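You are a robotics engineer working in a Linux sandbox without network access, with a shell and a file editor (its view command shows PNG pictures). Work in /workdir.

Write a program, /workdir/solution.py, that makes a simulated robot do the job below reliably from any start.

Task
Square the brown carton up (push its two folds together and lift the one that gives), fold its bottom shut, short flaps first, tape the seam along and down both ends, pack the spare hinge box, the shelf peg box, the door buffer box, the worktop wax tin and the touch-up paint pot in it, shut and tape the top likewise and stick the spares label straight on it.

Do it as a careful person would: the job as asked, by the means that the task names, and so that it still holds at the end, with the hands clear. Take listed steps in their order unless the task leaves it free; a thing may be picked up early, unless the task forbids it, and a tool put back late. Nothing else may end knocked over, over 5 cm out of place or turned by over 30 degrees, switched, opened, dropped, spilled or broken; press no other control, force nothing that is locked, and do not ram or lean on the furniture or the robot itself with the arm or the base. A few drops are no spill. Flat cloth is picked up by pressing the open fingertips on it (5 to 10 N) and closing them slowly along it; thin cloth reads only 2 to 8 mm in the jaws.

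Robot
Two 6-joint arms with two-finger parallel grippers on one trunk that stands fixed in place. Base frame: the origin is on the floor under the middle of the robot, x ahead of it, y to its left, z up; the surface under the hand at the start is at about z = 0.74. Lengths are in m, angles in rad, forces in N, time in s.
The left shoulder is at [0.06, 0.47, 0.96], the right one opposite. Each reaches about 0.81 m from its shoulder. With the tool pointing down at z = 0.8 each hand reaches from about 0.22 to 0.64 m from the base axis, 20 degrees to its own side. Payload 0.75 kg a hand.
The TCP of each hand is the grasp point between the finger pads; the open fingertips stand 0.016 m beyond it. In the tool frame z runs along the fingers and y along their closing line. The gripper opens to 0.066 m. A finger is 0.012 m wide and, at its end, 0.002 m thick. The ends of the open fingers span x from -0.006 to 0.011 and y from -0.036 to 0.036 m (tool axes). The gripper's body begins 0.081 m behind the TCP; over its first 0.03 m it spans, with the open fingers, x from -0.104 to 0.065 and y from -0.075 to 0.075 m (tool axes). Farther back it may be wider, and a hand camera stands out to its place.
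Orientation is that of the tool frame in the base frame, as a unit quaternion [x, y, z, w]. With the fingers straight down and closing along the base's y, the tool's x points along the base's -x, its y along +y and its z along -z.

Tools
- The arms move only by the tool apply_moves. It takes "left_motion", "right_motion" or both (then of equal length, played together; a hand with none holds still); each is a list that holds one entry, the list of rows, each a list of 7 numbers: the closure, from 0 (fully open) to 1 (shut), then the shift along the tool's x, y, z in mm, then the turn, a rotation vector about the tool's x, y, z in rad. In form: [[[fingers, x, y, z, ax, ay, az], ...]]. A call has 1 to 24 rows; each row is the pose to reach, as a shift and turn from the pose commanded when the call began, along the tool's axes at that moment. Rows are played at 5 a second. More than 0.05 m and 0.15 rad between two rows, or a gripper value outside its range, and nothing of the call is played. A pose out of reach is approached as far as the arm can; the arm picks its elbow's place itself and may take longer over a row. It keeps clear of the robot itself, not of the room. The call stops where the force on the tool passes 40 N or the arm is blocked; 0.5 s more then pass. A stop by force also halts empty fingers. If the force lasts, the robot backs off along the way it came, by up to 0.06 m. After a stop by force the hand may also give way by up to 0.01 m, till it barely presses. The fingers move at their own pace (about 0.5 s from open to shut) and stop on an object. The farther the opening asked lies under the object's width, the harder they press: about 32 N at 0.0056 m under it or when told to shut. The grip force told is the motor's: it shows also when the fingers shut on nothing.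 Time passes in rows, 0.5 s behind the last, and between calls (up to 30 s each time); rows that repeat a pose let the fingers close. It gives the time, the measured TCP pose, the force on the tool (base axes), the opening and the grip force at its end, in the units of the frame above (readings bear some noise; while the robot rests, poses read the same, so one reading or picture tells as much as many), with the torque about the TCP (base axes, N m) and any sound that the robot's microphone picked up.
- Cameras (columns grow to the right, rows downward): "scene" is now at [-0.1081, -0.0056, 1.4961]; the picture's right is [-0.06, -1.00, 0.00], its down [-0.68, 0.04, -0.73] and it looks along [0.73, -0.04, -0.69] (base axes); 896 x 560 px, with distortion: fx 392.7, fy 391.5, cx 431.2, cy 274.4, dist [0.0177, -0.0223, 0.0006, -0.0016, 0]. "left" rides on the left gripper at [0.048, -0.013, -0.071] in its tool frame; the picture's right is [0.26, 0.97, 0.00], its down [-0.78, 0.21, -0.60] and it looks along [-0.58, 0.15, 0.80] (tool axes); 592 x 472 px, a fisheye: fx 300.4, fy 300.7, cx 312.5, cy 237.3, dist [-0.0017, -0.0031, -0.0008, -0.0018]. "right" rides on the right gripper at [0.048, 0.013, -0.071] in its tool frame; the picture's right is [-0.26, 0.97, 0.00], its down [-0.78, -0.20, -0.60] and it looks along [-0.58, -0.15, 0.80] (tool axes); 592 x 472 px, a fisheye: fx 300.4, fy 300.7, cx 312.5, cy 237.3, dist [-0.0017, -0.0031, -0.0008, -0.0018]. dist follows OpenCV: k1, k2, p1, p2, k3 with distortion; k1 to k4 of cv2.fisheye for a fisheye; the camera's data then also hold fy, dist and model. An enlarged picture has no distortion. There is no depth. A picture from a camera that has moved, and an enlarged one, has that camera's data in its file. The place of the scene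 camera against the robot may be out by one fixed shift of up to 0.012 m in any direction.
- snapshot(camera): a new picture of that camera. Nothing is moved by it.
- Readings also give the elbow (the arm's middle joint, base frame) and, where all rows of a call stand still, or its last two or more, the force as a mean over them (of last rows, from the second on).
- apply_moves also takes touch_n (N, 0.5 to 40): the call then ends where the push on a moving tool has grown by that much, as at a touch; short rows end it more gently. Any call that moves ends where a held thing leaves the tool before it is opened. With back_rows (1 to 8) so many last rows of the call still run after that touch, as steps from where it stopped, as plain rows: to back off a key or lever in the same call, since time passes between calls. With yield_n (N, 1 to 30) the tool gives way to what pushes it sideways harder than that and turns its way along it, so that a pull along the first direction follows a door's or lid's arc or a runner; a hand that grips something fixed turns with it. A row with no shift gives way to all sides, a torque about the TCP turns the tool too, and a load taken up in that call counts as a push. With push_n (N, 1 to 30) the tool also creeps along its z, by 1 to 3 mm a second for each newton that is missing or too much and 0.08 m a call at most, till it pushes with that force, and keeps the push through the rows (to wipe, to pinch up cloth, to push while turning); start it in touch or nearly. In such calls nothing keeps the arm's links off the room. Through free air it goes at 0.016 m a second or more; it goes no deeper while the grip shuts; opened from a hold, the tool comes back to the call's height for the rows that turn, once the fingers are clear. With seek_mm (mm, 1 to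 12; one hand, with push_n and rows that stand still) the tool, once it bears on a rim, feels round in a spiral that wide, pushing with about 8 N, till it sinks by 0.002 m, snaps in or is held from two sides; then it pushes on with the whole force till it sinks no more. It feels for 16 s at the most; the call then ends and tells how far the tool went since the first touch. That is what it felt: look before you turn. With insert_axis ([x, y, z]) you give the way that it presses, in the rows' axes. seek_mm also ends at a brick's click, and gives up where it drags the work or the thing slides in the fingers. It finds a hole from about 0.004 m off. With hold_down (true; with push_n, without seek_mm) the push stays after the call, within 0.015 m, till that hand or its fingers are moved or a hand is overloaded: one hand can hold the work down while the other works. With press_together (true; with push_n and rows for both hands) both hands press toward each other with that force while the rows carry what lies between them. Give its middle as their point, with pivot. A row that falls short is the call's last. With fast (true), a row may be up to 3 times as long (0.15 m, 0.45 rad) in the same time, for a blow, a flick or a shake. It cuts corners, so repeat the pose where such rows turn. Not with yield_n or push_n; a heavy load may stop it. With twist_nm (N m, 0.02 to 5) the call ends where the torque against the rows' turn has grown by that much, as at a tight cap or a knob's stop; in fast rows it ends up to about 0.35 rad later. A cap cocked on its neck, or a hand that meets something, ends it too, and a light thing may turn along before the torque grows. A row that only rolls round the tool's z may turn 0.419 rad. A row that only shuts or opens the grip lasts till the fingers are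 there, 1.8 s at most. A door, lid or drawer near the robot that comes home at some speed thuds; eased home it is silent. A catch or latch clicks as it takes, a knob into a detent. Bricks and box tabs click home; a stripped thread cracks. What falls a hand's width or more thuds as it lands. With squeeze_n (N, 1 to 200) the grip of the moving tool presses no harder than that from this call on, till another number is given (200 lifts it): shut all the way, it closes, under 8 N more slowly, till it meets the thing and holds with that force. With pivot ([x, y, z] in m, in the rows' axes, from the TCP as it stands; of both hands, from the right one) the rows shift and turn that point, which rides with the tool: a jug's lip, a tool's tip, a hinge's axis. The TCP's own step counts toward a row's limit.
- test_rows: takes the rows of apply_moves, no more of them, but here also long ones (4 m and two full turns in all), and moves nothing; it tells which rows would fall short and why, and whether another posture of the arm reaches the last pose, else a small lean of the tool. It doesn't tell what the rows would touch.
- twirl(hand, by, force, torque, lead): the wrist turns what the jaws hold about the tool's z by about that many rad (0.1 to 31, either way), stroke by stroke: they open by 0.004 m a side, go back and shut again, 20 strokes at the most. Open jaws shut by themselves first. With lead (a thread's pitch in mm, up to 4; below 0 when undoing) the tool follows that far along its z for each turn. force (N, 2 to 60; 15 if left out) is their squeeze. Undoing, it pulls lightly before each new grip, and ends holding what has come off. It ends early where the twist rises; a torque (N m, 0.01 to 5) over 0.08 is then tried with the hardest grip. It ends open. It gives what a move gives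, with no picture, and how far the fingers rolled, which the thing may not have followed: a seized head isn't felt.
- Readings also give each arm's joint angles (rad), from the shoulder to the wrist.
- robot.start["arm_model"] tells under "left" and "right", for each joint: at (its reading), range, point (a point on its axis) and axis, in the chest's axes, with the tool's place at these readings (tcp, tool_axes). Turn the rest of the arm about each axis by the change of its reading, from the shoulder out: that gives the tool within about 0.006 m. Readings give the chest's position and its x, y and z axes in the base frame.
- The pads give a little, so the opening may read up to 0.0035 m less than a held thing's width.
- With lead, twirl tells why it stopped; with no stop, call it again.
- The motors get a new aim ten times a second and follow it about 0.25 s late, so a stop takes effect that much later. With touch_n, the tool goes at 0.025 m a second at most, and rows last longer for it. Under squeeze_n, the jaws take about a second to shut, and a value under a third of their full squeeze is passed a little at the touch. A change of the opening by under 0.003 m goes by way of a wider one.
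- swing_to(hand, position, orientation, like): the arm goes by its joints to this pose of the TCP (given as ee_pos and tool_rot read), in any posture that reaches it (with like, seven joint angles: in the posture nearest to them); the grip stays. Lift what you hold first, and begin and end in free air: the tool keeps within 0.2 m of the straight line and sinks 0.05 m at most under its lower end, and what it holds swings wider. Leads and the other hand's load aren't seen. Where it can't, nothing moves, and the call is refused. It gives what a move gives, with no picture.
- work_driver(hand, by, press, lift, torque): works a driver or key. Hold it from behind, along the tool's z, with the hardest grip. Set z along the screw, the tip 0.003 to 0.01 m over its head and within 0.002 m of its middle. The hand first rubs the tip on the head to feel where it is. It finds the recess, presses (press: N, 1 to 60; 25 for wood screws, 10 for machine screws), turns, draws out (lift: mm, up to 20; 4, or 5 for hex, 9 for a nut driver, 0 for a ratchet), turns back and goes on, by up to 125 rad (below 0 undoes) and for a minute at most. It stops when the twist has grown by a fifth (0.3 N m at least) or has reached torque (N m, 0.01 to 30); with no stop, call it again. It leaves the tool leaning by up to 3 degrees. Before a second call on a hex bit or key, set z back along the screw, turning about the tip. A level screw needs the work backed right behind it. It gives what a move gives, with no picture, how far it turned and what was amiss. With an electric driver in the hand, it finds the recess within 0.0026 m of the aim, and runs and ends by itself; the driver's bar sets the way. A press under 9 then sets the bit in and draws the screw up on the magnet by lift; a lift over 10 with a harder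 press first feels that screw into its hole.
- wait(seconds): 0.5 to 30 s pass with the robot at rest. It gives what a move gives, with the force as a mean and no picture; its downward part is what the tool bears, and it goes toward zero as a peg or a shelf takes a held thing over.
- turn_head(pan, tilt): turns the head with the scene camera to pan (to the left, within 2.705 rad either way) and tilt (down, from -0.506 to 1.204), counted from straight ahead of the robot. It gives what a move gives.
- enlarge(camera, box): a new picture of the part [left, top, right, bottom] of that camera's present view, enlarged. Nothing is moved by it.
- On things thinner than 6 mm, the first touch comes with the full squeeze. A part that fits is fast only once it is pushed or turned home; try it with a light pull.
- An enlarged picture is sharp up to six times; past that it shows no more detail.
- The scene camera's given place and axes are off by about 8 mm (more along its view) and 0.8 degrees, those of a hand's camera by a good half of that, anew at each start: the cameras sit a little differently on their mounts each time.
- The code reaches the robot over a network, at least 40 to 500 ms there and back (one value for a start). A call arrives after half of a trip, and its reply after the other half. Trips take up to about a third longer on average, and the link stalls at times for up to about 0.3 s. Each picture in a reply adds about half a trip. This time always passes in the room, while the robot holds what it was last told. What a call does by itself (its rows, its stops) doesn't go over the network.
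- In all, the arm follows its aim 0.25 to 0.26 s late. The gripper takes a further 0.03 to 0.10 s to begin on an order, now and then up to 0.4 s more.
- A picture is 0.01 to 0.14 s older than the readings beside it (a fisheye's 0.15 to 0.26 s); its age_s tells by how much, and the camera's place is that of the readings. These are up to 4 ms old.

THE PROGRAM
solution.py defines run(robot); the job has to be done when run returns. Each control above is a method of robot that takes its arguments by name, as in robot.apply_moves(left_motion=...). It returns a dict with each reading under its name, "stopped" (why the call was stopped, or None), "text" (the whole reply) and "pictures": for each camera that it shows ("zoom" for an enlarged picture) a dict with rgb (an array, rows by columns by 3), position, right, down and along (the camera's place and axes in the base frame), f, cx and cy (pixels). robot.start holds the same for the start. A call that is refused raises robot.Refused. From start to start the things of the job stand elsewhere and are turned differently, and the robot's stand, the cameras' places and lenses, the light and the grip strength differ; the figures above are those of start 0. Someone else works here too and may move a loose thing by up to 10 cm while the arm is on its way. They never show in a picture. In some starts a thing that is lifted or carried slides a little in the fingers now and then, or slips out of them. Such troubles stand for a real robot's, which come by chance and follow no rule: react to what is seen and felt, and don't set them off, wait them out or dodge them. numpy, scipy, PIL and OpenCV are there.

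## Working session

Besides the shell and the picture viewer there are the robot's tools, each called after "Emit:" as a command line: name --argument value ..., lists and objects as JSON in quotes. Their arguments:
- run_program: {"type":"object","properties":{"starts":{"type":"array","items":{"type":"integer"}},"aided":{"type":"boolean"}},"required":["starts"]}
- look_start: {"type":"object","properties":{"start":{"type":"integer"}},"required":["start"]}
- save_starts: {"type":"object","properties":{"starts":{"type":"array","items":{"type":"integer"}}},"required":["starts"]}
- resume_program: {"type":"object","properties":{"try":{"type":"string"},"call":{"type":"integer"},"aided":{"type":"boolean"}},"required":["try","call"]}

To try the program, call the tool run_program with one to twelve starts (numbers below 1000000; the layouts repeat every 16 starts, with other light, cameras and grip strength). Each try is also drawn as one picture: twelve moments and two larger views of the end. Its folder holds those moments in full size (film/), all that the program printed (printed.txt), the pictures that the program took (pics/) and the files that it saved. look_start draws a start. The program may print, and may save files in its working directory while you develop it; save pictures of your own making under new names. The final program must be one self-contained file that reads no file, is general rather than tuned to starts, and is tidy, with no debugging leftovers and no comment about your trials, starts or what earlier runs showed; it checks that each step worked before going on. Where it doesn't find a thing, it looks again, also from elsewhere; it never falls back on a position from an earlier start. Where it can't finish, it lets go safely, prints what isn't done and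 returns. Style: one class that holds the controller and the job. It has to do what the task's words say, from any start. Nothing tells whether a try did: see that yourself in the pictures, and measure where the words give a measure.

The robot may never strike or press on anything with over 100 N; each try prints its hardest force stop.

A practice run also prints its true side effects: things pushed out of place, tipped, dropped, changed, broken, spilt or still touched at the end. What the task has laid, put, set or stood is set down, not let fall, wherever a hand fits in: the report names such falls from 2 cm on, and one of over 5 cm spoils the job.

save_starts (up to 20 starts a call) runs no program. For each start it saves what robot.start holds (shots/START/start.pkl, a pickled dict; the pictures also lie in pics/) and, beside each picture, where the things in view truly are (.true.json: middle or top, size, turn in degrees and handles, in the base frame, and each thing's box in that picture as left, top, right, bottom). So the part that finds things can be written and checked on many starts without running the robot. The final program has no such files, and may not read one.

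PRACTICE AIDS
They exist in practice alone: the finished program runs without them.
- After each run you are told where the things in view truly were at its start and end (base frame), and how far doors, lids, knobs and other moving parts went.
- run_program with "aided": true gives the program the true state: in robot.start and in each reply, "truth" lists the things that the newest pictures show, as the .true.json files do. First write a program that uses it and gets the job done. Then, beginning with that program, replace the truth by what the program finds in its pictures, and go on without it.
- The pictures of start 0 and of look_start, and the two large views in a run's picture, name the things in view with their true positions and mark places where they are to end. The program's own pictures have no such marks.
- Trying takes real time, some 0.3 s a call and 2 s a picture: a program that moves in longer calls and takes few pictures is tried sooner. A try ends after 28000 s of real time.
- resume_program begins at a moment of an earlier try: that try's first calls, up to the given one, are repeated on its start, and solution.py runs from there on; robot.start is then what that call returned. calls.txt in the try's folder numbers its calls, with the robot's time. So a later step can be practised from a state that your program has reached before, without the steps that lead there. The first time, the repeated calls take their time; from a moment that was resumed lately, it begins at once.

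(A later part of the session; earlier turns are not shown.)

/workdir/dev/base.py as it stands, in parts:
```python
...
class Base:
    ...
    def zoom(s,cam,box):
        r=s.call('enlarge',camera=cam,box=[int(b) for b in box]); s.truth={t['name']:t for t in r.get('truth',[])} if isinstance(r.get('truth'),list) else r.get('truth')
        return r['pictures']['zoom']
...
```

Emit:
resume_program --try "090_start13" --call 261 --aided true

```text
start 13: the program ran to its end; ended at 740 s after 86 calls; force stops 0; side effects: none; picture: runs/091_start13/film.png
truly, at the start (base frame, m): brown carton middle [0.487, -0.142, 0.742], turned -112.0 degrees; spare hinge box middle [0.392, 0.192, 0.757], turned 100.0 degrees; brown carton inside top [0.445, -0.126, 0.828], turned -112.0 degrees; shelf peg box middle [0.338, 0.027, 0.753], turned -52.0 degrees; door buffer box middle [0.494, 0.179, 0.755], turned -62.0 degrees; worktop wax tin middle [0.37, 0.286, 0.753], turned -118.0 degrees; touch-up paint pot middle [0.48, 0.069, 0.765], turned -167.0 degrees; spares label middle [0.609, 0.121, 0.815], turned -94.0 degrees; brown carton left bottom flap middle [0.416, -0.076, 0.749], turned to 0.0 degrees (shut 90.0, open 0.0); brown carton front bottom flap middle [0.399, -0.107, 0.742], turned to 0.0 degrees (shut 90.0, open 0.0); brown carton back bottom flap middle [0.337, -0.265, 0.752], turned to 0.0 degrees (shut 90.0, open 0.0); brown carton left wall middle [0.499, -0.109, 0.749], turned to 2.0 degrees (shut 90.0, open 0.0); label feeder middle [0.635, 0.119, 0.777], turned -94.0 degrees; brown carton back wall middle [0.424, -0.3, 0.752], turned to 178.0 degrees (shut 90.0, open 0.0); brown carton left top flap middle [0.583, -0.143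, 0.749], turned to 0.0 degrees (shut 90.0, open 0.0); brown carton front top flap middle [0.574, -0.177, 0.742], turned to 0.0 degrees (shut 90.0, open 0.0)
truly, at the end (base frame, m): brown carton middle [0.309, -0.001, 0.876], turned -179.0 degrees; spare hinge box middle [0.392, 0.192, 0.757], turned 100.0 degrees; brown carton inside top [0.31, -0.088, 0.921], turned -179.0 degrees; shelf peg box middle [0.46, 0.38, 0.753], turned -134.0 degrees; door buffer box middle [0.494, 0.179, 0.755], turned -62.0 degrees; worktop wax tin middle [0.37, 0.286, 0.753], turned -118.0 degrees; touch-up paint pot middle [0.561, 0.278, 0.765], turned -169.0 degrees; spares label middle [0.609, 0.121, 0.815], turned -94.0 degrees
truly, parts that move: brown carton left bottom flap turns from 90 (shut) to 0 (open) degrees: 0 at the start, -2 to 22.5 on the way, 16.4 at the end; brown carton front bottom flap turns from 90 (shut) to 0 (open) degrees: 0 at the start, -9 to 0.3 on the way, -1.5 at the end; brown carton back bottom flap turns from 90 (shut) to 0 (open) degrees: 0 at the start, -0.7 to 0 on the way, -0.6 at the end; brown carton left wall turns from 90 (shut) to 0 (open) degrees: 2 at the start, 2 to 117.6 on the way, 87.7 at the end; brown carton back wall turns from 90 (shut) to 0 (open) degrees: 178 at the start, 46.7 to 178 on the way, 92.3 at the end; brown carton left top flap turns from 90 (shut) to 0 (open) degrees: 0 at the start, 0 to 0 on the way, 0 at the end; brown carton front top flap turns from 90 (shut) to 0 (open) degrees: 0 at the start, 0 to 2 on the way, 1.5 at the end; brown carton back top flap turns from 90 (shut) to 0 (open) degrees: 0 at the start, 0 to 0.9 on the way, 0.8 at the end
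.471 -0.130 -78 39 f0.34 e-2,-2,0 w37.9 t0
[275] C 0.364 -0.168 45 54 f0.35 e2,-2,-0 wNone t90 |0/- 0/- 0/0 0/-1
== stand_up [275]
[278] C 0.363 -0.168 45 54 f0.33 e1,-2,-0 w54.5 t90 |0/-0 0/0 0/0 0/-1
[286] C 0.393 -0.158 45 74 f0.32 e2,-1,-0 w74.6 t90 |0/-0 0/0 0/0 0/-1
[292] C 0.404 -0.145 42 88 f0.30 e2,-1,0 w87.7 t90 |0/-0 0/-1 0/1 0/-1
[297] C 0.402 -0.144 43 87 f0.35 e1,0,0 wNone t90 |-2/- 0/- 0/- -2/-
== square [297]
== slide [297]
[300] C 0.402 -0.144 43 87 f0.33 e0,0,-0 w87.3 t90 |-2/-0 0/-1 0/1 -2/-1
303 hold_c:1428 e0,0,-0 w87.3 t90 [-0 -1 1 -1] l[-3,-2,1]F[0,0,1]
305 bear:710 e0,-1,-0 w87.3 t90 [-0 -1 1 -1] l[-3,-2,-3]F[1,-2,10]
307 bear:710 e0,-1,-0 w87.3 t90 [-0 -1 1 -1] l[-3,-1,1]F[1,-2,12]
310 crease:1489 e-11,-13,-1 w87.2 t90 [-0 -8 125 -1] l[4,5,-2]F[2,1,12] r[2,2,2]F[0,0,5]
312 crease:1494 e-5,-9,-0 w87.2 t90 [-0 -8 125 -1] l[-2,1,-2]F[1,-1,10] r[2,5,3]F[5,7,2]
314 crease:1494 e-2,-10,-0 w86.9 t88 [-0 -4 134 -1] l[-3,0,-1]F[0,1,1] r[2,6,4]F[0,0,2]
316 crease:1494 e-1,-9,-0 w86.9 t89 [-0 -4 134 -1] l[-4,0,-2]F[0,-1,0] r[1,4,4]F[1,2,2]
318 crease:1494 e-1,-8,-0 w86.3 t88 [-0 -3 142 -1] l[-4,-1,-1]F[0,-1,0] r[3,3,5]F[2,2,-1]
320 crease:1494 e-1,-9,-0 w86.0 t89 [-0 -3 154 -1] l[-2,0,-1]F[-1,0,0] r[3,3,5]F[2,2,0]
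322 crease:1496 e-1,-8,-1 w85.6 t89 [-0 -2 154 -1] l[-2,0,-1]F[-1,0,0] r[3,2,5]F[1,1,-1]
324 crease:1500 e-1,-8,-1 w87.2 t89 [-0 -2 126 -1] l[-2,0,-1]F[1,0,2] r[4,2,6]F[-2,-2,1]
326 crease:1502 e-1,-8,-1 w87.7 t89 [-0 -2 102 -1] l[-2,0,-1]F[0,0,0] r[2,0,4]F[-1,0,-1]
329 true_u:631 e-1,-8,-1 w87.7 t89 [-0 -2 102 -1] l[-2,0,-1]F[0,-1,1] r[1,0,-2]F[0,1,2]
331 shut_s:1534 e37,-74,41 w87.7 t90 [22 -2 102 -1] l[-4,-1,-1]F[0,0,0] r[1,0,3]F[3,1,2]
333 shut_s:1534 e37,-75,41 w87.7 t90 [22 -2 102 -1] l[-4,-1,-1]F[0,0,0] r[1,0,2]F[1,1,9]
335 shut_s:1535 e37,-75,41 w87.7 t90 [22 -2 102 -1] l[-4,-1,-1]F[0,0,2] r[1,0,0]F[1,1,7]
337 shut_s:1536 e37,-77,42 w87.7 t90 [16 -2 102 -1] l[-4,-1,-1]F[0,0,1] r[0,0,-1]F[-4,-4,-2]
339 let_ca:1438 e37,-77,42 w87.7 t90 [16 -2 102 -1] l[-4,-1,-1]F[-1,0,1] r[0,0,-1]F[-4,-4,-2]
341 let_ca:1439 e37,-77,42 w87.7 t90 [16 -2 102 -1] l[-5,-5,21]F[-1,0,-2] r[0,0,-1]F[-3,-4,-2]
[346] C 0.402 -0.144 43 87 f-0.01 e37,-77,42 wNone t90 |59/- -5/- 44/- -2/-
TROUBLE shut_short_flaps the carton is not as it should be [('shut_short_flaps', 1540), ('see_carton', 91), ('see_carton', 1170)]
[346]  | l [0.302 0.5   1.082] e[2.  0.2 2.3] 2.7d F[ 1. -0.  1.] g65.8 | r [ 0.26  -0.66   1.101] e[ 0.5 -0.1  0.7] 0.5d F[-1.  1. -1.] g0.4
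```

```bash
cd /workdir; ls runs/091_start13/pics | tail -26 | tr '\n' ' '; python3 - <<'E'
import glob,cv2,numpy as np
fs=sorted(glob.glob('/workdir/runs/091_start13/pics/*zoom.png'),key=lambda f:int(f.split('/')[-1].split('_')[0]))
fs=[fs[i] for i in (-17,-16,-15,-14,-11,-8)]
ims=[cv2.resize(cv2.imread(f)[40:560,130:830],(560,416),interpolation=cv2.INTER_AREA) for f in fs]
cv2.imwrite('/workdir/tmp/m.png',np.vstack([np.hstack(ims[:3]),np.hstack(ims[3:])])); print([f[-12:] for f in fs])
E
```

```text
371_zoom.json 371_zoom.png 373_zoom.json 373_zoom.png 375_zoom.json 375_zoom.png 378_zoom.json 378_zoom.png 381_zoom.json 381_zoom.png 383_zoom.json 383_zoom.png 385_zoom.json 385_zoom.png 387_zoom.json 387_zoom.png 389_zoom.json 389_zoom.png 391_zoom.json 391_zoom.png 393_zoom.json 393_zoom.png 399_zoom.json 399_zoom.png 400_zoom.json 400_zoom.png ['363_zoom.png', '365_zoom.png', '367_zoom.png', '369_zoom.png', '375_zoom.png', '383_zoom.png']
```

View /workdir/tmp/m.png

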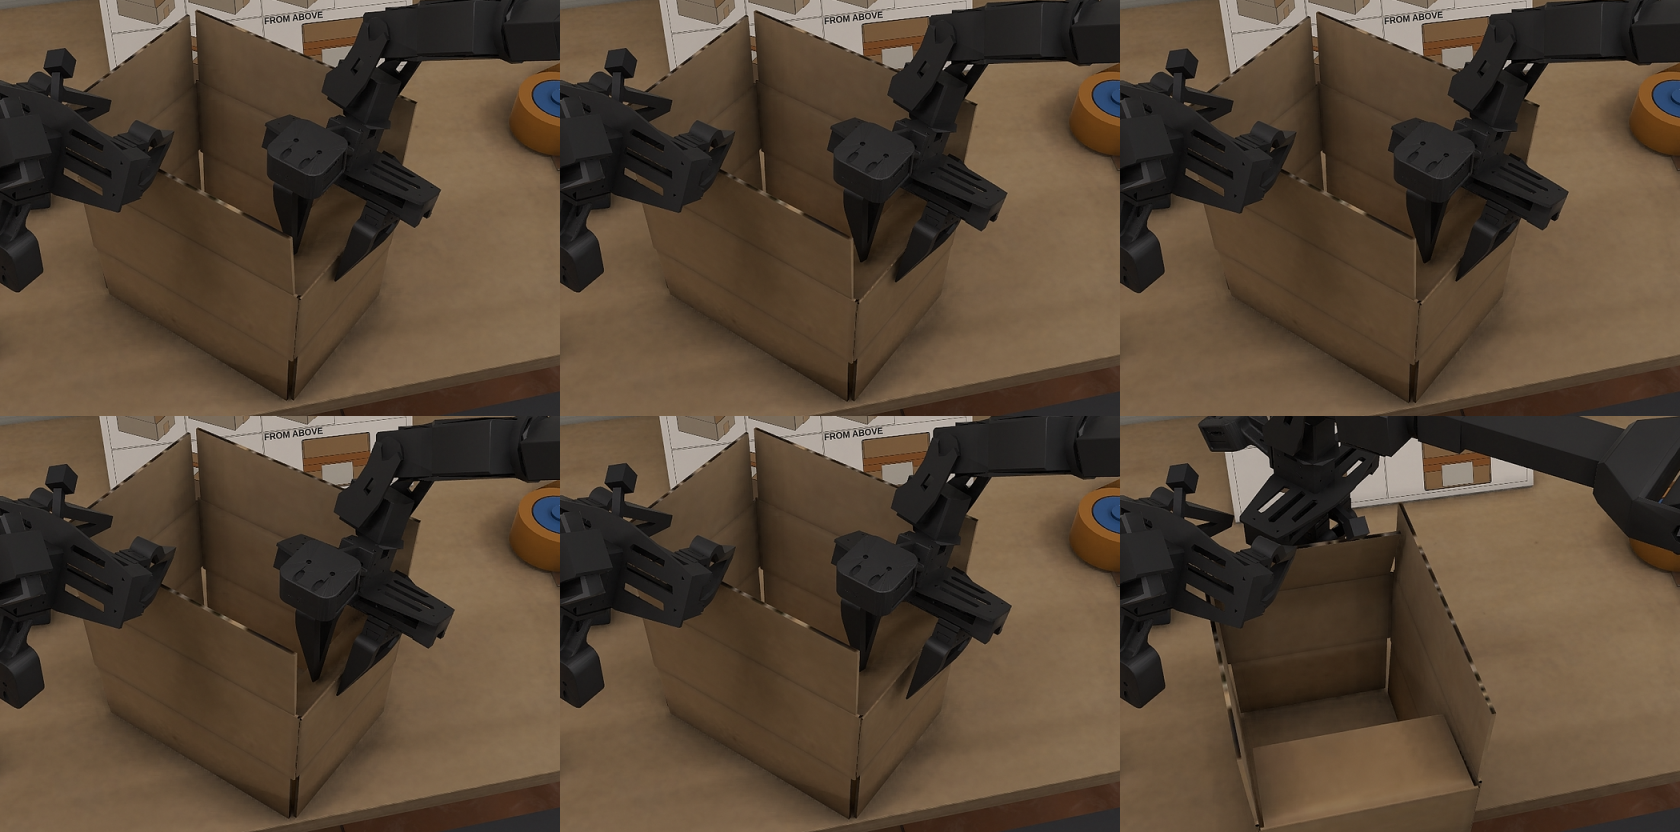

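```bash
cd /workdir; wc -l src/*.py; cat src/70_flaps.py
```

```text
   78 src/00_head.py
  211 src/10_geom.py
  284 src/20_vision.py
  249 src/30_motion.py
  191 src/40_eyes.py
  119 src/50_goods.py
  257 src/60_carton.py
  215 src/70_flaps.py
   98 src/75_tape.py
  100 src/80_pack.py
   33 src/90_job.py
 1835 total

    # ---- the flaps ----

    def hinge(self, k):
        """The middle of an upper flap's hinge, the way along it and the level way into the carton."""
        middle, f, n = self.frame()
        e, way = heading(self.carton.row[2] + self.carton.row[3]), 1 if k < 2 else -1
        root = middle + way * (WIDTH * e if k % 2 else LENGTH * f) + (self.carton.height + HINGE[k % 2] - TABLE) * Z
        return (root, f, -way * n) if k % 2 else (root, e, -way * np.cross(e, Z))

    def on_flap(self, k, run, bend, r, off=0.0):
        """A point off a flap's outer face, run along its hinge and r from it, at a bend in degrees."""
        root, way, inward = self.hinge(k)
        return root + run * way + r * dipped(inward, bend - 90) - (off + BOARD) * dipped(inward, bend)

    def bend(self, k):
        return np.degrees(self.carton.upper[k])

    def expect(self, k, bend):
        self.carton.upper[k] = rad(bend)
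        self.note_carton()

    def hold_carton(self):
        """The left hand keeps the carton in place by the left flap: on its edge if it stands up, else gripping it."""
        _, f, inward = self.hinge(LEFT)
        upright = self.bend(LEFT) > -18
        if upright:
            edge = self.on_flap(LEFT, 0.065, self.bend(LEFT), FLAP, -BOARD / 2)
            holds = [tool(edge + 0.006 * inward + 0.01 * Z, dipped(inward, 30), roll * f) for roll in (1, -1)]
            paths = [[shift(T, 0.04 * Z), T] for T in holds]
        else:
            holds = [tool(self.on_flap(LEFT, 0, bend, FLAP - 0.016, -BOARD / 2), dipped(inward, 90 + bend), roll * inward)
                     for bend, roll in product((self.bend(LEFT) - 8, self.bend(LEFT) - 16), (1, -1))]
            paths = [[along(T, [0, 0, -0.055]), T] for T in holds]
        path = self.choose("left", paths, 0, (FLAPS[LEFT], "right"))
        self.closure["left"] = 0.0
        self.travel("left", path)
        self.see_carton(0.006, 2)
        self.go("left", path[1], step=0.008)
        if upright:
            self.bear("left", -7 * Z, 0.012)
        else:
            self.grip(1, "left")
            if self.gap("left") < 0.0008:
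                raise Trouble("the flap is not in the jaws")
        return path[0]

    def let_carton_go(self, clear):
        self.grip(0, "left")
        self.go("left", clear, step=0.01)
        self.park("left")

    def square(self):
        """Push the near wall round, past the right angle, till the tube stays square."""
        clear, goal = self.hold_carton(), rad(118)
        for _ in range(5):
            if self.carton.row[3] > rad(87):
                break
            (root, e, _), (_, f, n), yaw = self.hinge(NEAR), self.frame(), self.carton.row[2]
            corner = root + WIDTH * e - 0.015 * Z
            points = [corner - 0.13 * heading(yaw + t) - BOARD * heading(yaw + t - np.pi / 2)
                      for t in np.linspace(self.carton.row[3], goal, 6)]
            paths = [[tip(point, dipped(f, dip), roll * n) for point in [points[0] - 0.03 * f] + points]
                     for dip, roll in product((45, 55, 35), (1, -1))]
            path = self.choose("right", paths, 1, ("carton", *FLAPS))
            self.closure["right"] = 1.0
            self.travel("right", path)
            self.go("right", path[1:], step=0.01)
            self.call("wait", seconds=3)
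            self.go("right", path[-2::-1], step=0.02)
            self.carton.row[:2] += WIDTH * (e - heading(yaw + rad(84)))[:2]
            self.carton.row[3] = rad(84)
            self.note_carton()
            self.park("right")
            self.see_carton(0.03, 10, 18)
            goal += 0.9 * (np.pi / 2 - self.carton.row[3])
        self.let_carton_go(clear)
        self.see_carton(0.012, 4, 5, (10, 10, 10, 10))
        if abs(self.carton.row[3] - np.pi / 2) > rad(6):
            raise Trouble("the carton is not square")

    def crease(self, k, fingers, lead_in, squeezes):
        """With the jaws astride a short wall, press its flap down into the carton, so that it stays nearly shut.

        lead_in gives places of the inner fingertip, inward of the hinge and above it; squeezes, how far inward and the gap.
        """
        root, e, inward = self.hinge(k)
        packed = self.carton.height == UPRIGHT
        depth = -0.017 if packed else -0.024

        def place(x, z, gap, roll):
            return tip(root + (0.01 if packed else 0.04) * e + x * inward + z * Z, fingers, roll * inward, -roll * gap / 2)

        lead_in = lead_in + [(lead_in[-1][0], depth)]
        paths = [[place(x, z, JAW, roll) for x, z in lead_in] for roll in (1, -1)]
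        path = self.choose("right", paths, 0, ("carton", FLAPS[k]), near=0.01)
        roll = 1 if path is paths[0] else -1
        self.closure["right"] = 0.0
        self.travel("right", path)
        self.go("right", path[1:], step=0.009)
        for x, gap in squeezes[:len(squeezes) - packed]:
            self.closure["right"] = 1 - gap / JAW
            for _ in range(2):
                with suppress(Slip):
                    self.go("right", place(x, depth, gap, roll), step=0.003, rest=2)
                    break
        self.call("wait", seconds=10)
        self.closure["right"] = 0.25
        for _ in range(2):
            with suppress(Slip):
                self.go("right", place(0.036, depth, 0.05, roll), step=0.006)
                break
        self.go("right", place(0.03, 0.09, 0.05, roll), step=0.015)
        self.expect(k, 62)

    def dragging_path(self, k, sense, bends, dips, way, roll):
        """The fingers lie over a flap's edge and draw it toward them: inward if sense is 1, outward if it is -1."""
        path = []
        for bend in bends:
            dip = np.interp(abs(bend), *dips)
            off = (sense - 1) * BOARD / 2
            if dip + sense * bend < 90:
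                point = self.on_flap(k, 0, bend, FLAP - 0.004, -BOARD / 2) + 0.025 * dipped(way, dip) + 0.013 * dipped(way, dip - 90)
            else:
                point = self.on_flap(k, 0, bend, 0.06, off + sense * 0.002)
            path.append(tip(point, dipped(way, dip), roll * np.cross(Z, way)))
        return [shift(path[0], 0.04 * Z)] + path

    def shut_short_flaps(self):
        """Fold the near flap and the far flap in, and crease them."""
        if min(self.bend(NEAR), self.bend(FAR)) > 55:
            return
        _, f, n = self.frame()
        clear = self.hold_carton()
        if self.bend(NEAR) < 55:
            arc = [(0.055 * np.sin(t) - off * np.cos(t), 0.055 * np.cos(t) + off * np.sin(t)) for t, off
                   in [(self.carton.upper[NEAR], 0.04)] + [(t, 0.008) for t in np.linspace(self.carton.upper[NEAR], np.pi / 2, 8)]]
            self.crease(NEAR, 0.45 * n - Z, arc, [(0.041, 0.045), (0.028, 0.032), (0.019, 0.023), (0.011, 0.015)])
        if self.bend(FAR) < 35:
            paths = [self.dragging_path(FAR, 1, np.linspace(self.bend(FAR), 100, 11), ([0, 20, 70], [low, low + 2, high]), f, roll)
                     for high, low, roll in product((88, 80), (45, 38, 30), (1, -1))]
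            path = self.choose("right", paths, 1, ("carton", FLAPS[FAR], FLAPS[NEAR]), near=0.01)
            self.closure["right"] = 1.0
            self.travel("right", path)
            self.go("right", path[1:], step=0.01)
            self.call("wait", seconds=3)
            self.go("right", path[-2:-5:-1] + [shift(path[-4], 0.07 * Z)], step=0.015)
            self.expect(FAR, 42)
        self.let_carton_go(clear)
        self.park("right")
        self.see_carton(0.025, 8, 8, (40, 10, 25, 10))
        if 25 < self.bend(FAR) < 55:
            _, f, n = self.frame()
            self.crease(FAR, 0.58 * f + 0.65 * n - Z, [(0.034, 0.1), (0.036, 0.05), (0.042, 0)], [(0.027, 0.045), (0.018, 0.031), (0.011, 0.024)])
            self.park("right")
            self.see_carton(0.025, 8, 8, (30, 10, 15, 10))
        if min(self.bend(NEAR), self.bend(FAR)) < 55:
            raise Trouble("a short flap stands too high")

    def top(self):
        """The middle of the shut carton's top."""
        return np.array([*self.carton.row[:2], self.carton.height + HINGE[1] + BOARD])

    def shut_long_flaps(self):
        """Fold both long flaps in together, and leave the left fingertips across the seam to hold them."""
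        _, f, n = self.frame()
        paths = {}
        for hand, k, way, dips, closure in (("left", LEFT, -n, (26, 33, 33), 0), ("right", RIGHT, unit(n + 0.6 * f), (30, 45, 55), 1)):
            marks = [(self.bend(k), 0.035)] + [(t, 0.004) for t in [*np.linspace(self.bend(k), 0, 3), *range(15, 91, 15)]]
            choices = [[tip(self.on_flap(k, -0.05, t, 0.062, off), dipped(way, np.interp(t, (-45, 0, 90), dips)), roll * np.cross(Z, way))
                        for t, off in marks] for roll in (1, -1)]
            paths[hand] = self.choose(hand, choices, closure, ("carton", *FLAPS, *HANDS))
            self.closure[hand] = float(closure)
            self.travel(hand, paths[hand])
        self.see_carton(0.006, 2)
        self.move({hand: path[1:-1] for hand, path in paths.items()}, step=0.008,
                  push={hand: np.outer([0, 0, 0, 0, 0, -1, -2, -3], Z) for hand in HANDS})
        self.go("right", resting(paths["right"][-1], self.top()[2] - 0.002, 0), step=0.004, push=-8 * Z)
        self.go("left", resting(paths["left"][-1], self.top()[2] + 0.002), step=0.004, push=-4 * Z)
        self.carton.upper[:] = np.pi / 2
        before = self.top()
        self.see_carton(0.02, 6, 4)
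        over = resting(shift(paths["left"][-1], self.top() - before - 0.033 * n), self.top()[2])
        self.go("left", shift(over, 0.002 * Z), step=0.005, push=-4 * Z)
        self.go("left", over, push=-16 * Z)
        self.call("wait", seconds=3)
        self.by("right", 0.03 * Z + 0.03 * dipped(unit(-n - 0.6 * f), -55), step=0.01)
        self.park("right")
        self.see_carton(0.008, 3, 3, (0, 0, 0, 45))
        if self.bend(RIGHT) < 78:
            raise Trouble("the long flaps have not stayed down")
        self.expect(RIGHT, 90)

    def spread_long_flaps(self):
        """Bend both long flaps outward together, to make room for a hand."""
        if max(self.bend(LEFT), self.bend(RIGHT)) < -26:
            return
        _, f, n = self.frame()
        paths = {}
        for hand, k, ways in (("left", LEFT, [-n]), ("right", RIGHT, [unit(n + 0.3 * f), n])):
            choices = [self.dragging_path(k, -1, np.linspace(self.bend(k), -95, 11), ([0, 80], [dip, dip + 18]), way, roll)
                       for way, dip, roll in product(ways, (40, 33), (1, -1))]
            paths[hand] = self.choose(hand, choices, 1, (FLAPS[k], *HANDS), near=0.01)
            self.closure[hand] = 1.0
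            self.travel(hand, paths[hand])
        self.see_carton(0.006, 2)
        self.move({hand: path[1:] for hand, path in paths.items()}, step=0.008)
        self.call("wait", seconds=6)
        self.move({hand: path[-2:4:-1] + [shift(path[5], 0.06 * Z)] for hand, path in paths.items()}, step=0.012)
        self.expect(LEFT, -38)
        self.expect(RIGHT, -38)
        self.park()
        self.see_carton(0.025, 8, 4, (10, 35, 10, 35))
        if max(self.bend(LEFT), self.bend(RIGHT)) > -26:
            raise Trouble("the long flaps have not stayed out")
```

```bash
cd /workdir; cat src/00_head.py; cat src/30_motion.py
```

```text
"""Squares, shuts, tapes, packs and labels a folding carton with two arms."""
import re
from contextlib import suppress
from itertools import groupby, product
from types import SimpleNamespace

import cv2
import numpy as np
from scipy import ndimage
from scipy.optimize import least_squares
from scipy.spatial.transform import Rotation

X, Y, Z = np.eye(3)
HANDS = ("left", "right")
rad = np.radians

# The arms: shoulders, links, joint ranges, and how far each joint trails its aim.
SHOULDER = {"left": np.array([0.06, 0.47, 0.96]), "right": np.array([0.06, -0.47, 0.96])}
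UPPER, CRANK, FORE, HAND = np.hypot(0.3, 0.06), np.arctan2(0.06, 0.3), 0.3, 0.2
Q_MIN = np.array([-3.054, -1.815, 0.035, -3.054, -1.832, -3.054])
Q_MAX = np.array([3.054, 1.221, 3.106, 3.054, 2.199, 3.054])
MIRROR = {"left": np.array([-1, 1, 1, -1, 1, -1]), "right": np.ones(6)}
FRICTION = np.array([0.005, 0.0098, 0.0088, 0.0036, 0.0032, 0.006])
GIVE = np.array([0.0095, 0.003, 0.0065, 0.012, 0.012, 0.04])
FARTHEST_LEAD = 0.057
FLANGE = np.array([[0.0, 0, 1], [0, 1, 0], [-1, 0, 0]])
TIP, JAW, TABLE = 0.016, 0.066, 0.74
FINGER = np.array([(x, y, 0.0155) for x in (-0.0012, 0.0084) for y in (0.0003, 0.0012)]
                  + [(x, y, -0.012) for x in (-0.0114, 0.0137) for y in (0.0028, 0.0135)])
WORK, WORK_YAW = np.array([0.41, -0.145, TABLE]), rad(47)
PARKS = {"left": [0.3, 0.5, 1.08], "right": [0.26, -0.66, 1.1]}

# The carton: half its inner length and width, and the hinges of its short and long flaps from its middle.
LENGTH, WIDTH, HINGE, FLAP, BOARD = 0.12, 0.085, (0.047, 0.0505), 0.085, 0.0037
INVERTED, UPRIGHT = TABLE + HINGE[1] + FLAP, TABLE + HINGE[1] + BOARD
FLAPS = ("far flap", "left flap", "near flap", "right flap")
FAR, LEFT, NEAR, RIGHT = range(4)

# Colours, by log(red / green), log(blue / green) and log(green), each less that of the table.
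COLOURS = {
    "blue": lambda u, v, w: (u < -0.45) & (v > 0.55),
    "bluish": lambda u, v, w: (u < -0.4) & (v > 0.4),
    "yellow": lambda u, v, w: (u < 0.13) & (v < -0.45),
    "red": lambda u, v, w: (u > 0.55) & (v > -0.12),
    "orange": lambda u, v, w: (u > 0.3) & (v < -0.4 * u) & (v > -1.75 * u),
    "green": lambda u, v, w: (u < -0.2) & (v < -0.65 * u) & (v < 0.25),
    "tape": lambda u, v, w: (v < -0.28) & (u > -0.2 * v) & (v < -1.6 * u),
    "white": lambda u, v, w: (w > 0.1) & (v > 0.15) & (u > -0.33) & (u < 0),
    "dark": lambda u, v, w: (w < -0.5) & (v > 0.13) & (u < -0.03) & (u > -0.42),
}
COMPASS = np.array([np.cos(rad(np.arange(0, 360, 7.5))), np.sin(rad(np.arange(0, 360, 7.5)))])

# The goods: colour, size and whether they are round; then each one's place and turn on the carton's floor.
GOODS = {
    "spare hinge box": ("blue", np.array([0.078, 0.050, 0.034]), False),
    "shelf peg box": ("yellow", np.array([0.058, 0.040, 0.026]), False),
    "door buffer box": ("red", np.array([0.070, 0.036, 0.030]), False),
    "worktop wax tin": ("orange", np.array([0.052, 0.052, 0.027]), True),
    "touch-up paint pot": ("green", np.array([0.042, 0.042, 0.050]), True),
}
BERTHS = dict(zip(GOODS, (((0, -0.025, 0), 90), ((0, -0.025, 0.034), 90), ((0.076, 0, 0), 0), ((-0.078, 0, 0), 0),
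                          ((0, 0.047, 0), 90))))
# The tape gun, x from handle to roller and z along the roll's axis: its parts, and balls that enclose it.
HANDLE, ROLL, ROLLER = np.array([-0.088, -0.017, 0]), np.array([0.035, 0.0095, 0.001]), np.array([0.142, -0.0505, 0])
GUN_PARTS = {"tape gun": (ROLL, (0.052, 0.052, 0.028)), "gun's handle": (HANDLE, (0.064, 0.012, 0.016)),
             "gun's head": ((0.11, -0.035, 0), (0.045, 0.03, 0.028))}
GUN_GRIP = np.array([-0.078, -0.017, -0.004])
GUN_BALLS = np.array([[0.02, 0, -0.004, 0.03], [0.036, 0.01, 0, 0.058], [0.142, -0.051, 0.012, 0.017],
                      [0.142, -0.051, -0.012, 0.017], [0.1, -0.03, 0, 0.03], [-0.14, -0.017, 0, 0.02]])
# The roller's way in mm from the middle of the carton's top, the gun's pitch, and its push ahead and upward in N.
TAPE_ON = [(175, 50, 53, 0, 0), (150, 30, 53, 0, 0), (147, -22, 62, 0, 0), (134, -22, 65, -6, 0), (134, 5, 58, -5, 0),
           (133, 20, 56, -3, 0), (118, 28, 56, 0, 0), (108, 14, 56, 0, -3), (80, 12, 60, 0, -7), (35, 12, 64, 0, -7)]
TAPE_OFF = [(-40, 12, 54, 0, -7), (-110, 12, 45, 0, -7), (-122, 12, 30, 0, -5), (-138, 2, 28, 0, 0), (-132, -18, 26, 5, 0),
            (-117, -12, 26, 5, 0), (-117, -60, 26, 5, 0), (-124, -60, 40, 5, 0), (-130, -60, 49, 5, 0),
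            (-165, -55, 49, 0, 0), (-170, 60, 50, 0, 0)]
LABEL = np.array([0.114, 0.076, 0])
LEVEL_DOUBT = np.array([0.05, 0.05, 0, 0, 0, 1])


class Packer:
    """The controller and the job."""

    def __init__(self, robot):
        self.robot, self.now = robot, robot.start
        self.rng = np.random.default_rng(0)
        self.aim, self.q, self.lead, self.sent, self.closure, self.load = {}, {}, {}, {}, {}, {}
        self.push, self.nose = {}, {hand: TIP * Z for hand in HANDS}
        self.offset, self.camera_error = {hand: np.zeros(6) for hand in HANDS}, np.zeros(6)
        self.scene = self.table_tones = self.carton = self.gun = self.label = None
        self.sightings, self.touches, self.edge, self.left_edge = [], [], 0.24, 0.35
        self.goods, self.held, self.packed, self.heard = {}, {}, [], ""
        self.things = {"trunk": (pose([-0.07, 0, 0.4]), np.array([0.257, 0.68, 0.435]))}
        for hand in HANDS:
            self.closure[hand] = 0.0
            self.settle(hand)
            self.sent[hand] = forward(hand, self.q[hand] - sag(hand, self.q[hand]))

    # ---- readings ----

    def call(self, name, **arguments):
        try:
            reply = getattr(self.robot, name)(**arguments)
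        except self.robot.Refused as refusal:
            for hand in HANDS:
                self.settle(hand)
            raise Trouble(f"the robot refuses: {refusal}") from None
        if "left_ee_pos" in reply:
            self.now = reply
        self.heard += " ".join(re.findall(r"heard:.*", reply["text"]))
        return reply

    def at(self, hand):
        return forward(hand, self.joints(hand))

    def joints(self, hand):
        return self.offset[hand] + MIRROR[hand] * np.delete(self.now[hand + "_joint angles"], 2)

    def gap(self, hand):
        return self.now[hand + "_finger_gap"]

    def lag(self, hand):
        return self.at(hand)[:3, 3] - self.aim[hand][:3, 3]

    def settle(self, hand):
        """Take the measured pose for the aim."""
        self.aim[hand] = self.at(hand)
        self.sent[hand] = pose(self.now[hand + "_ee_pos"], Rotation.from_quat(self.now[hand + "_tool_rot"]).as_matrix())
        self.q[hand], self.lead[hand], self.push[hand] = self.joints(hand), np.zeros(6), np.zeros(3)

    def true_up(self, hand):
        """In free air the tool stands at its aim; if it is far off, the record of the command is wrong."""
        if steps(self.at(hand), self.aim[hand], 0.008, 0.06) > 1:
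            aim, lead = self.aim[hand], inverse(forward(hand, self.q[hand] - self.offset[hand])) @ self.sent[hand]
            self.settle(hand)
            self.sent[hand] = self.sent[hand] @ lead
            self.go(hand, aim, step=0.02, turn=0.08)

    # ---- moves ----

    def command(self, hand, q, force):
        """What to send for a posture, aiming off for friction, weight and the force to be given."""
        self.lead[hand] = np.clip(self.lead[hand] + 4 * (q - self.q[hand]), -FRICTION, FRICTION)
        self.q[hand], self.aim[hand], self.push[hand] = q, forward(hand, q), force
        torque = levers(hand, q, put(self.aim[hand], self.nose[hand])) @ force
        if hand in self.load:
            weight, balls = self.load[hand]
            torque += weight * levers(hand, q, put(self.aim[hand], balls[0, :3]))[:, 2]
        return forward(hand, q - self.offset[hand] + self.lead[hand] - sag(hand, q) + GIVE * torque)

    def play(self, tracks, **options):
        """Send each hand through its postures and forces, one a row."""
        poses = {hand: [self.sent[hand]] for hand in tracks}
        for row in zip(*tracks.values()):
            goals = {hand: self.command(hand, *entry) for hand, entry in zip(tracks, row)}
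            n = max(steps(poses[hand][-1], T, 0.048, 0.145) for hand, T in goals.items())
            for hand, T in goals.items():
                poses[hand] += [between(poses[hand][-1], T, i / n) for i in range(1, n + 1)]
        for first in range(1, len(poses[hand]), 24):
            for hand, sent in poses.items():
                rows = inverse(self.sent[hand]) @ np.array(sent[first:first + 24])
                options[hand + "_motion"] = [np.c_[np.full(len(rows), self.closure[hand]), 1000 * rows[:, :3, 3],
                                                   Rotation.from_matrix(rows[:, :3, :3]).as_rotvec()].tolist()]
                self.sent[hand] = sent[first + len(rows) - 1]
            self.check_move(self.call("apply_moves", **options), tracks)

    def check_move(self, reply, hands):
        short = re.findall(r"short by ([0-9.]+) m and ([0-9.]+) rad", reply["text"])
        if reply["stopped"] or any(float(far) > 0.008 or float(turn) > 0.05 for far, turn in short):
            for hand in hands:
                self.settle(hand)
            why = reply["stopped"] or "out of reach"
            raise (Slip if "left the tool" in why else Trouble)("a move fell short: " + why)

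    def swing(self, hand, q):
        """Go to a posture joint by joint, as is needed where the wrist is nearly straight."""
        T = self.sent[hand] = self.command(hand, q, np.zeros(3))
        self.check_move(self.call("swing_to", hand=hand, position=T[:3, 3].tolist(), like=np.insert(MIRROR[hand] * q, 2, 0).tolist(),
                                  orientation=Rotation.from_matrix(T[:3, :3]).as_quat().tolist()), [hand])

    def move(self, paths, step=0.03, turn=0.1, rest=0, push=None, **options):
        """Straight moves through the poses given for each hand, the hands in step.

        push gives, for a hand, the force that it is to bear on the work with: one for all poses or one for each.
        """
        paths = {h: [p] if isinstance(p, np.ndarray) else list(p) for h, p in paths.items()}
        forces = {h: np.broadcast_to((push or {}).get(h, 0.0), (len(p), 3)) for h, p in paths.items()}
        tracks, last = {h: [(self.q[h], self.push[h])] for h in paths}, dict(self.aim)
        for k, leg in enumerate(zip(*paths.values())):
            n = max(max(steps(last[h], T, step, turn), int(np.linalg.norm(forces[h][k] - tracks[h][-1][1]) / 3))
                    for h, T in zip(paths, leg))
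            for hand, T in zip(paths, leg):
                before = tracks[hand][-1][1]
                for t in np.arange(1, n + 1) / n:
                    q = nearest_posture(hand, between(last[hand], T, t), tracks[hand][-1][0])
                    if q is None or (q < Q_MIN).any() or (q > Q_MAX).any():
                        raise Trouble(f"the {hand} hand cannot reach {T[:3, 3].round(2)}")
                    tracks[hand].append((q, before + t * (forces[hand][k] - before)))
                last[hand] = T
        self.play({h: t[1:] + t[-1:] * rest for h, t in tracks.items()}, **options)

    def go(self, hand, path, push=0.0, **options):
        self.move({hand: path}, push={hand: push}, **options)

    def by(self, hand, offset, **options):
        self.go(hand, shift(self.aim[hand], offset), **options)

    def grip(self, closure, *hands, **options):
        self.closure.update({hand: float(closure) for hand in hands})
        self.play({hand: [(self.q[hand], self.push[hand])] * 3 for hand in hands}, **options)

    def bear(self, hand, force, reach=0.02):
        """Push with a force on what the fingers meet within reach of their aim."""
        way, gone, more = unit(force), 0.0, 0.0
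        for _ in range(6):
            self.by(hand, more * way, push=force, step=0.004)
            more = self.lag(hand) @ way
            gone += more
            if abs(more) < 0.002:
                return
            if abs(gone) > reach:
                break
        raise Trouble(f"the {hand} hand does not meet the carton where it should")

    def balls(self, hand, closure=None):
        balls = hand_balls(self.closure[hand] if closure is None else closure)
        return np.vstack([balls, self.load[hand][1]]) if hand in self.load else balls

    def clearances(self, hand, track, closure=None, without=()):
        """For each posture, how far the arm and its load stay from each thing in the room."""
        points, radii = arm_balls(hand, np.atleast_2d(track), self.balls(hand, closure))
        gaps = [points[..., 2] - TABLE + 0.03 * ("table" in without) * (np.arange(len(radii)) < 8)]
        gaps += [box_distance(*box, points) for name, box in self.things.items() if name not in without]
        other = HANDS[hand == "left"]
        if other not in without:
            others, their_radii = arm_balls(other, self.q[other][None], self.balls(other))
            gaps.append((np.linalg.norm(points[:, :, None] - others[0], axis=-1) - their_radii).min(axis=-1))
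        return (np.array(gaps) - radii).min(axis=-1).T

    def route(self, hand, goal):
        """Corners of a free way to a posture, found by growing a tree from each end."""
        start = self.q[hand]
        need = np.minimum(self.clearances(hand, [start, goal]).min(axis=0) - 0.002, 0.03)

        def free(a, b):
            track = np.linspace(a, b, int(np.abs(b - a).max() / 0.03) + 2)
            blocked = (self.clearances(hand, track) < need).any(axis=1)
            return (True, b) if not blocked.any() else (False, track[max(blocked.argmax() - 2, 0)])

        if free(start, goal)[0]:
            return [start, goal]
        low = np.maximum(np.minimum(start, goal) - 0.7, Q_MIN + 0.1)
        high = np.minimum(np.maximum(start, goal) + 0.7, Q_MAX - 0.1)
        low[2] = max(low[2], 0.5)
        trees = [[[start]], [[goal]]]
        for count in range(1500):
            target, tips = self.rng.uniform(low, high), {}
            for side in (count % 2, 1 - count % 2):
                branch = min(trees[side], key=lambda way: np.linalg.norm(way[-1] - target))
                joined, target = free(branch[-1], target)
                tips[side] = branch + [target]
                trees[side].append(tips[side])
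            if joined:
                way = tips[0] + tips[1][::-1]
                way = np.vstack([np.linspace(a, b, 4, endpoint=False) for a, b in zip(way, way[1:])] + [goal])
                corners = [0]
                while corners[-1] < len(way) - 1:
                    i = corners[-1]
                    corners.append(next((j for j in range(len(way) - 1, i, -1) if free(way[i], way[j])[0]), i + 1))
                return way[corners]
        raise Trouble(f"no free way for the {hand} hand")

    def travel(self, hand, path):
        """Go round everything to the first pose of path, in a posture that can follow the rest."""
        path = [path] if isinstance(path, np.ndarray) else path
        tracks = [follow(hand, path, q) for q in postures(hand, path[0])]
        tracks = [t for t in tracks if t[0] > 0]
        if not tracks:
            raise Trouble(f"the {hand} hand cannot reach {path[0][:3, 3].round(2)}")
        goal = max(tracks, key=lambda t: min(t[0], 0.3) - 0.02 * np.abs(t[1][0] - self.q[hand]).sum())[1][0]
        corners, track = self.route(hand, goal), []
        for leg, (a, b) in enumerate(zip(corners, corners[1:]), 1):
            n = int(np.abs(b - a).max() / 0.12) + 1
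            while True:
                poses = [forward(hand, q) for q in np.linspace(a, b, n + 1)]
                if all(steps(A, B, 0.036, 0.115) == 1 for A, B in zip(poses, poses[1:])):
                    break
                n += 1 + n // 8
            track += [(leg * (abs(q[4]) < 0.24), q) for q in np.linspace(a, b, n + 1)[1:]]
        for straight, part in groupby(track, lambda entry: entry[0]):
            rows = [(q, np.zeros(3)) for _, q in part]
            if straight:
                self.swing(hand, rows[-1][0])
            else:
                self.play({hand: rows})
        if np.abs(self.joints(hand) - goal).max() > 0.5:
            self.settle(hand)
            raise Trouble(f"the {hand} wrist turned the other way")
        self.true_up(hand)

    def rate(self, hand, path, closure, without, near):
        """How well an arm can follow a path: up to 1, and below 0 if it cannot."""
        room, track = best_track(hand, path)
        if room < 0.02:
            return -1.0
        gap = self.clearances(hand, track, closure, ("table", *without)).min()
        return min(room / 0.3, 1) / 3 + min(gap / near, 1) * 2 / 3 if gap > 0 else max(gap * 10, -0.9)

    def choose(self, hand, paths, closure=None, without=(), near=0.02):
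        """Of many paths, listed from the most wanted on, the best that the arm can follow."""
        best, most = None, 0.0
        for i, path in enumerate(paths):
            cost = 0.1 * i / len(paths)
            if most > 1 - cost:
                break
            score = self.rate(hand, path, closure, without, near) - cost
            if score > most:
                best, most = path, score
        if best is None:
            raise NoRoom(f"the {hand} hand has no room for its work")
        return best

    def back_off(self, hand):
        """Draw a hand back and up from whatever it touches."""
        self.settle(hand)
        for offset in (0.03 * Z - 0.04 * self.aim[hand][:3, 2], 0.04 * Z, -0.04 * self.aim[hand][:3, 2]):
            if follow(hand, [self.aim[hand], shift(self.aim[hand], offset)], self.q[hand])[0] > 0:
                return self.by(hand, offset, step=0.012)
```

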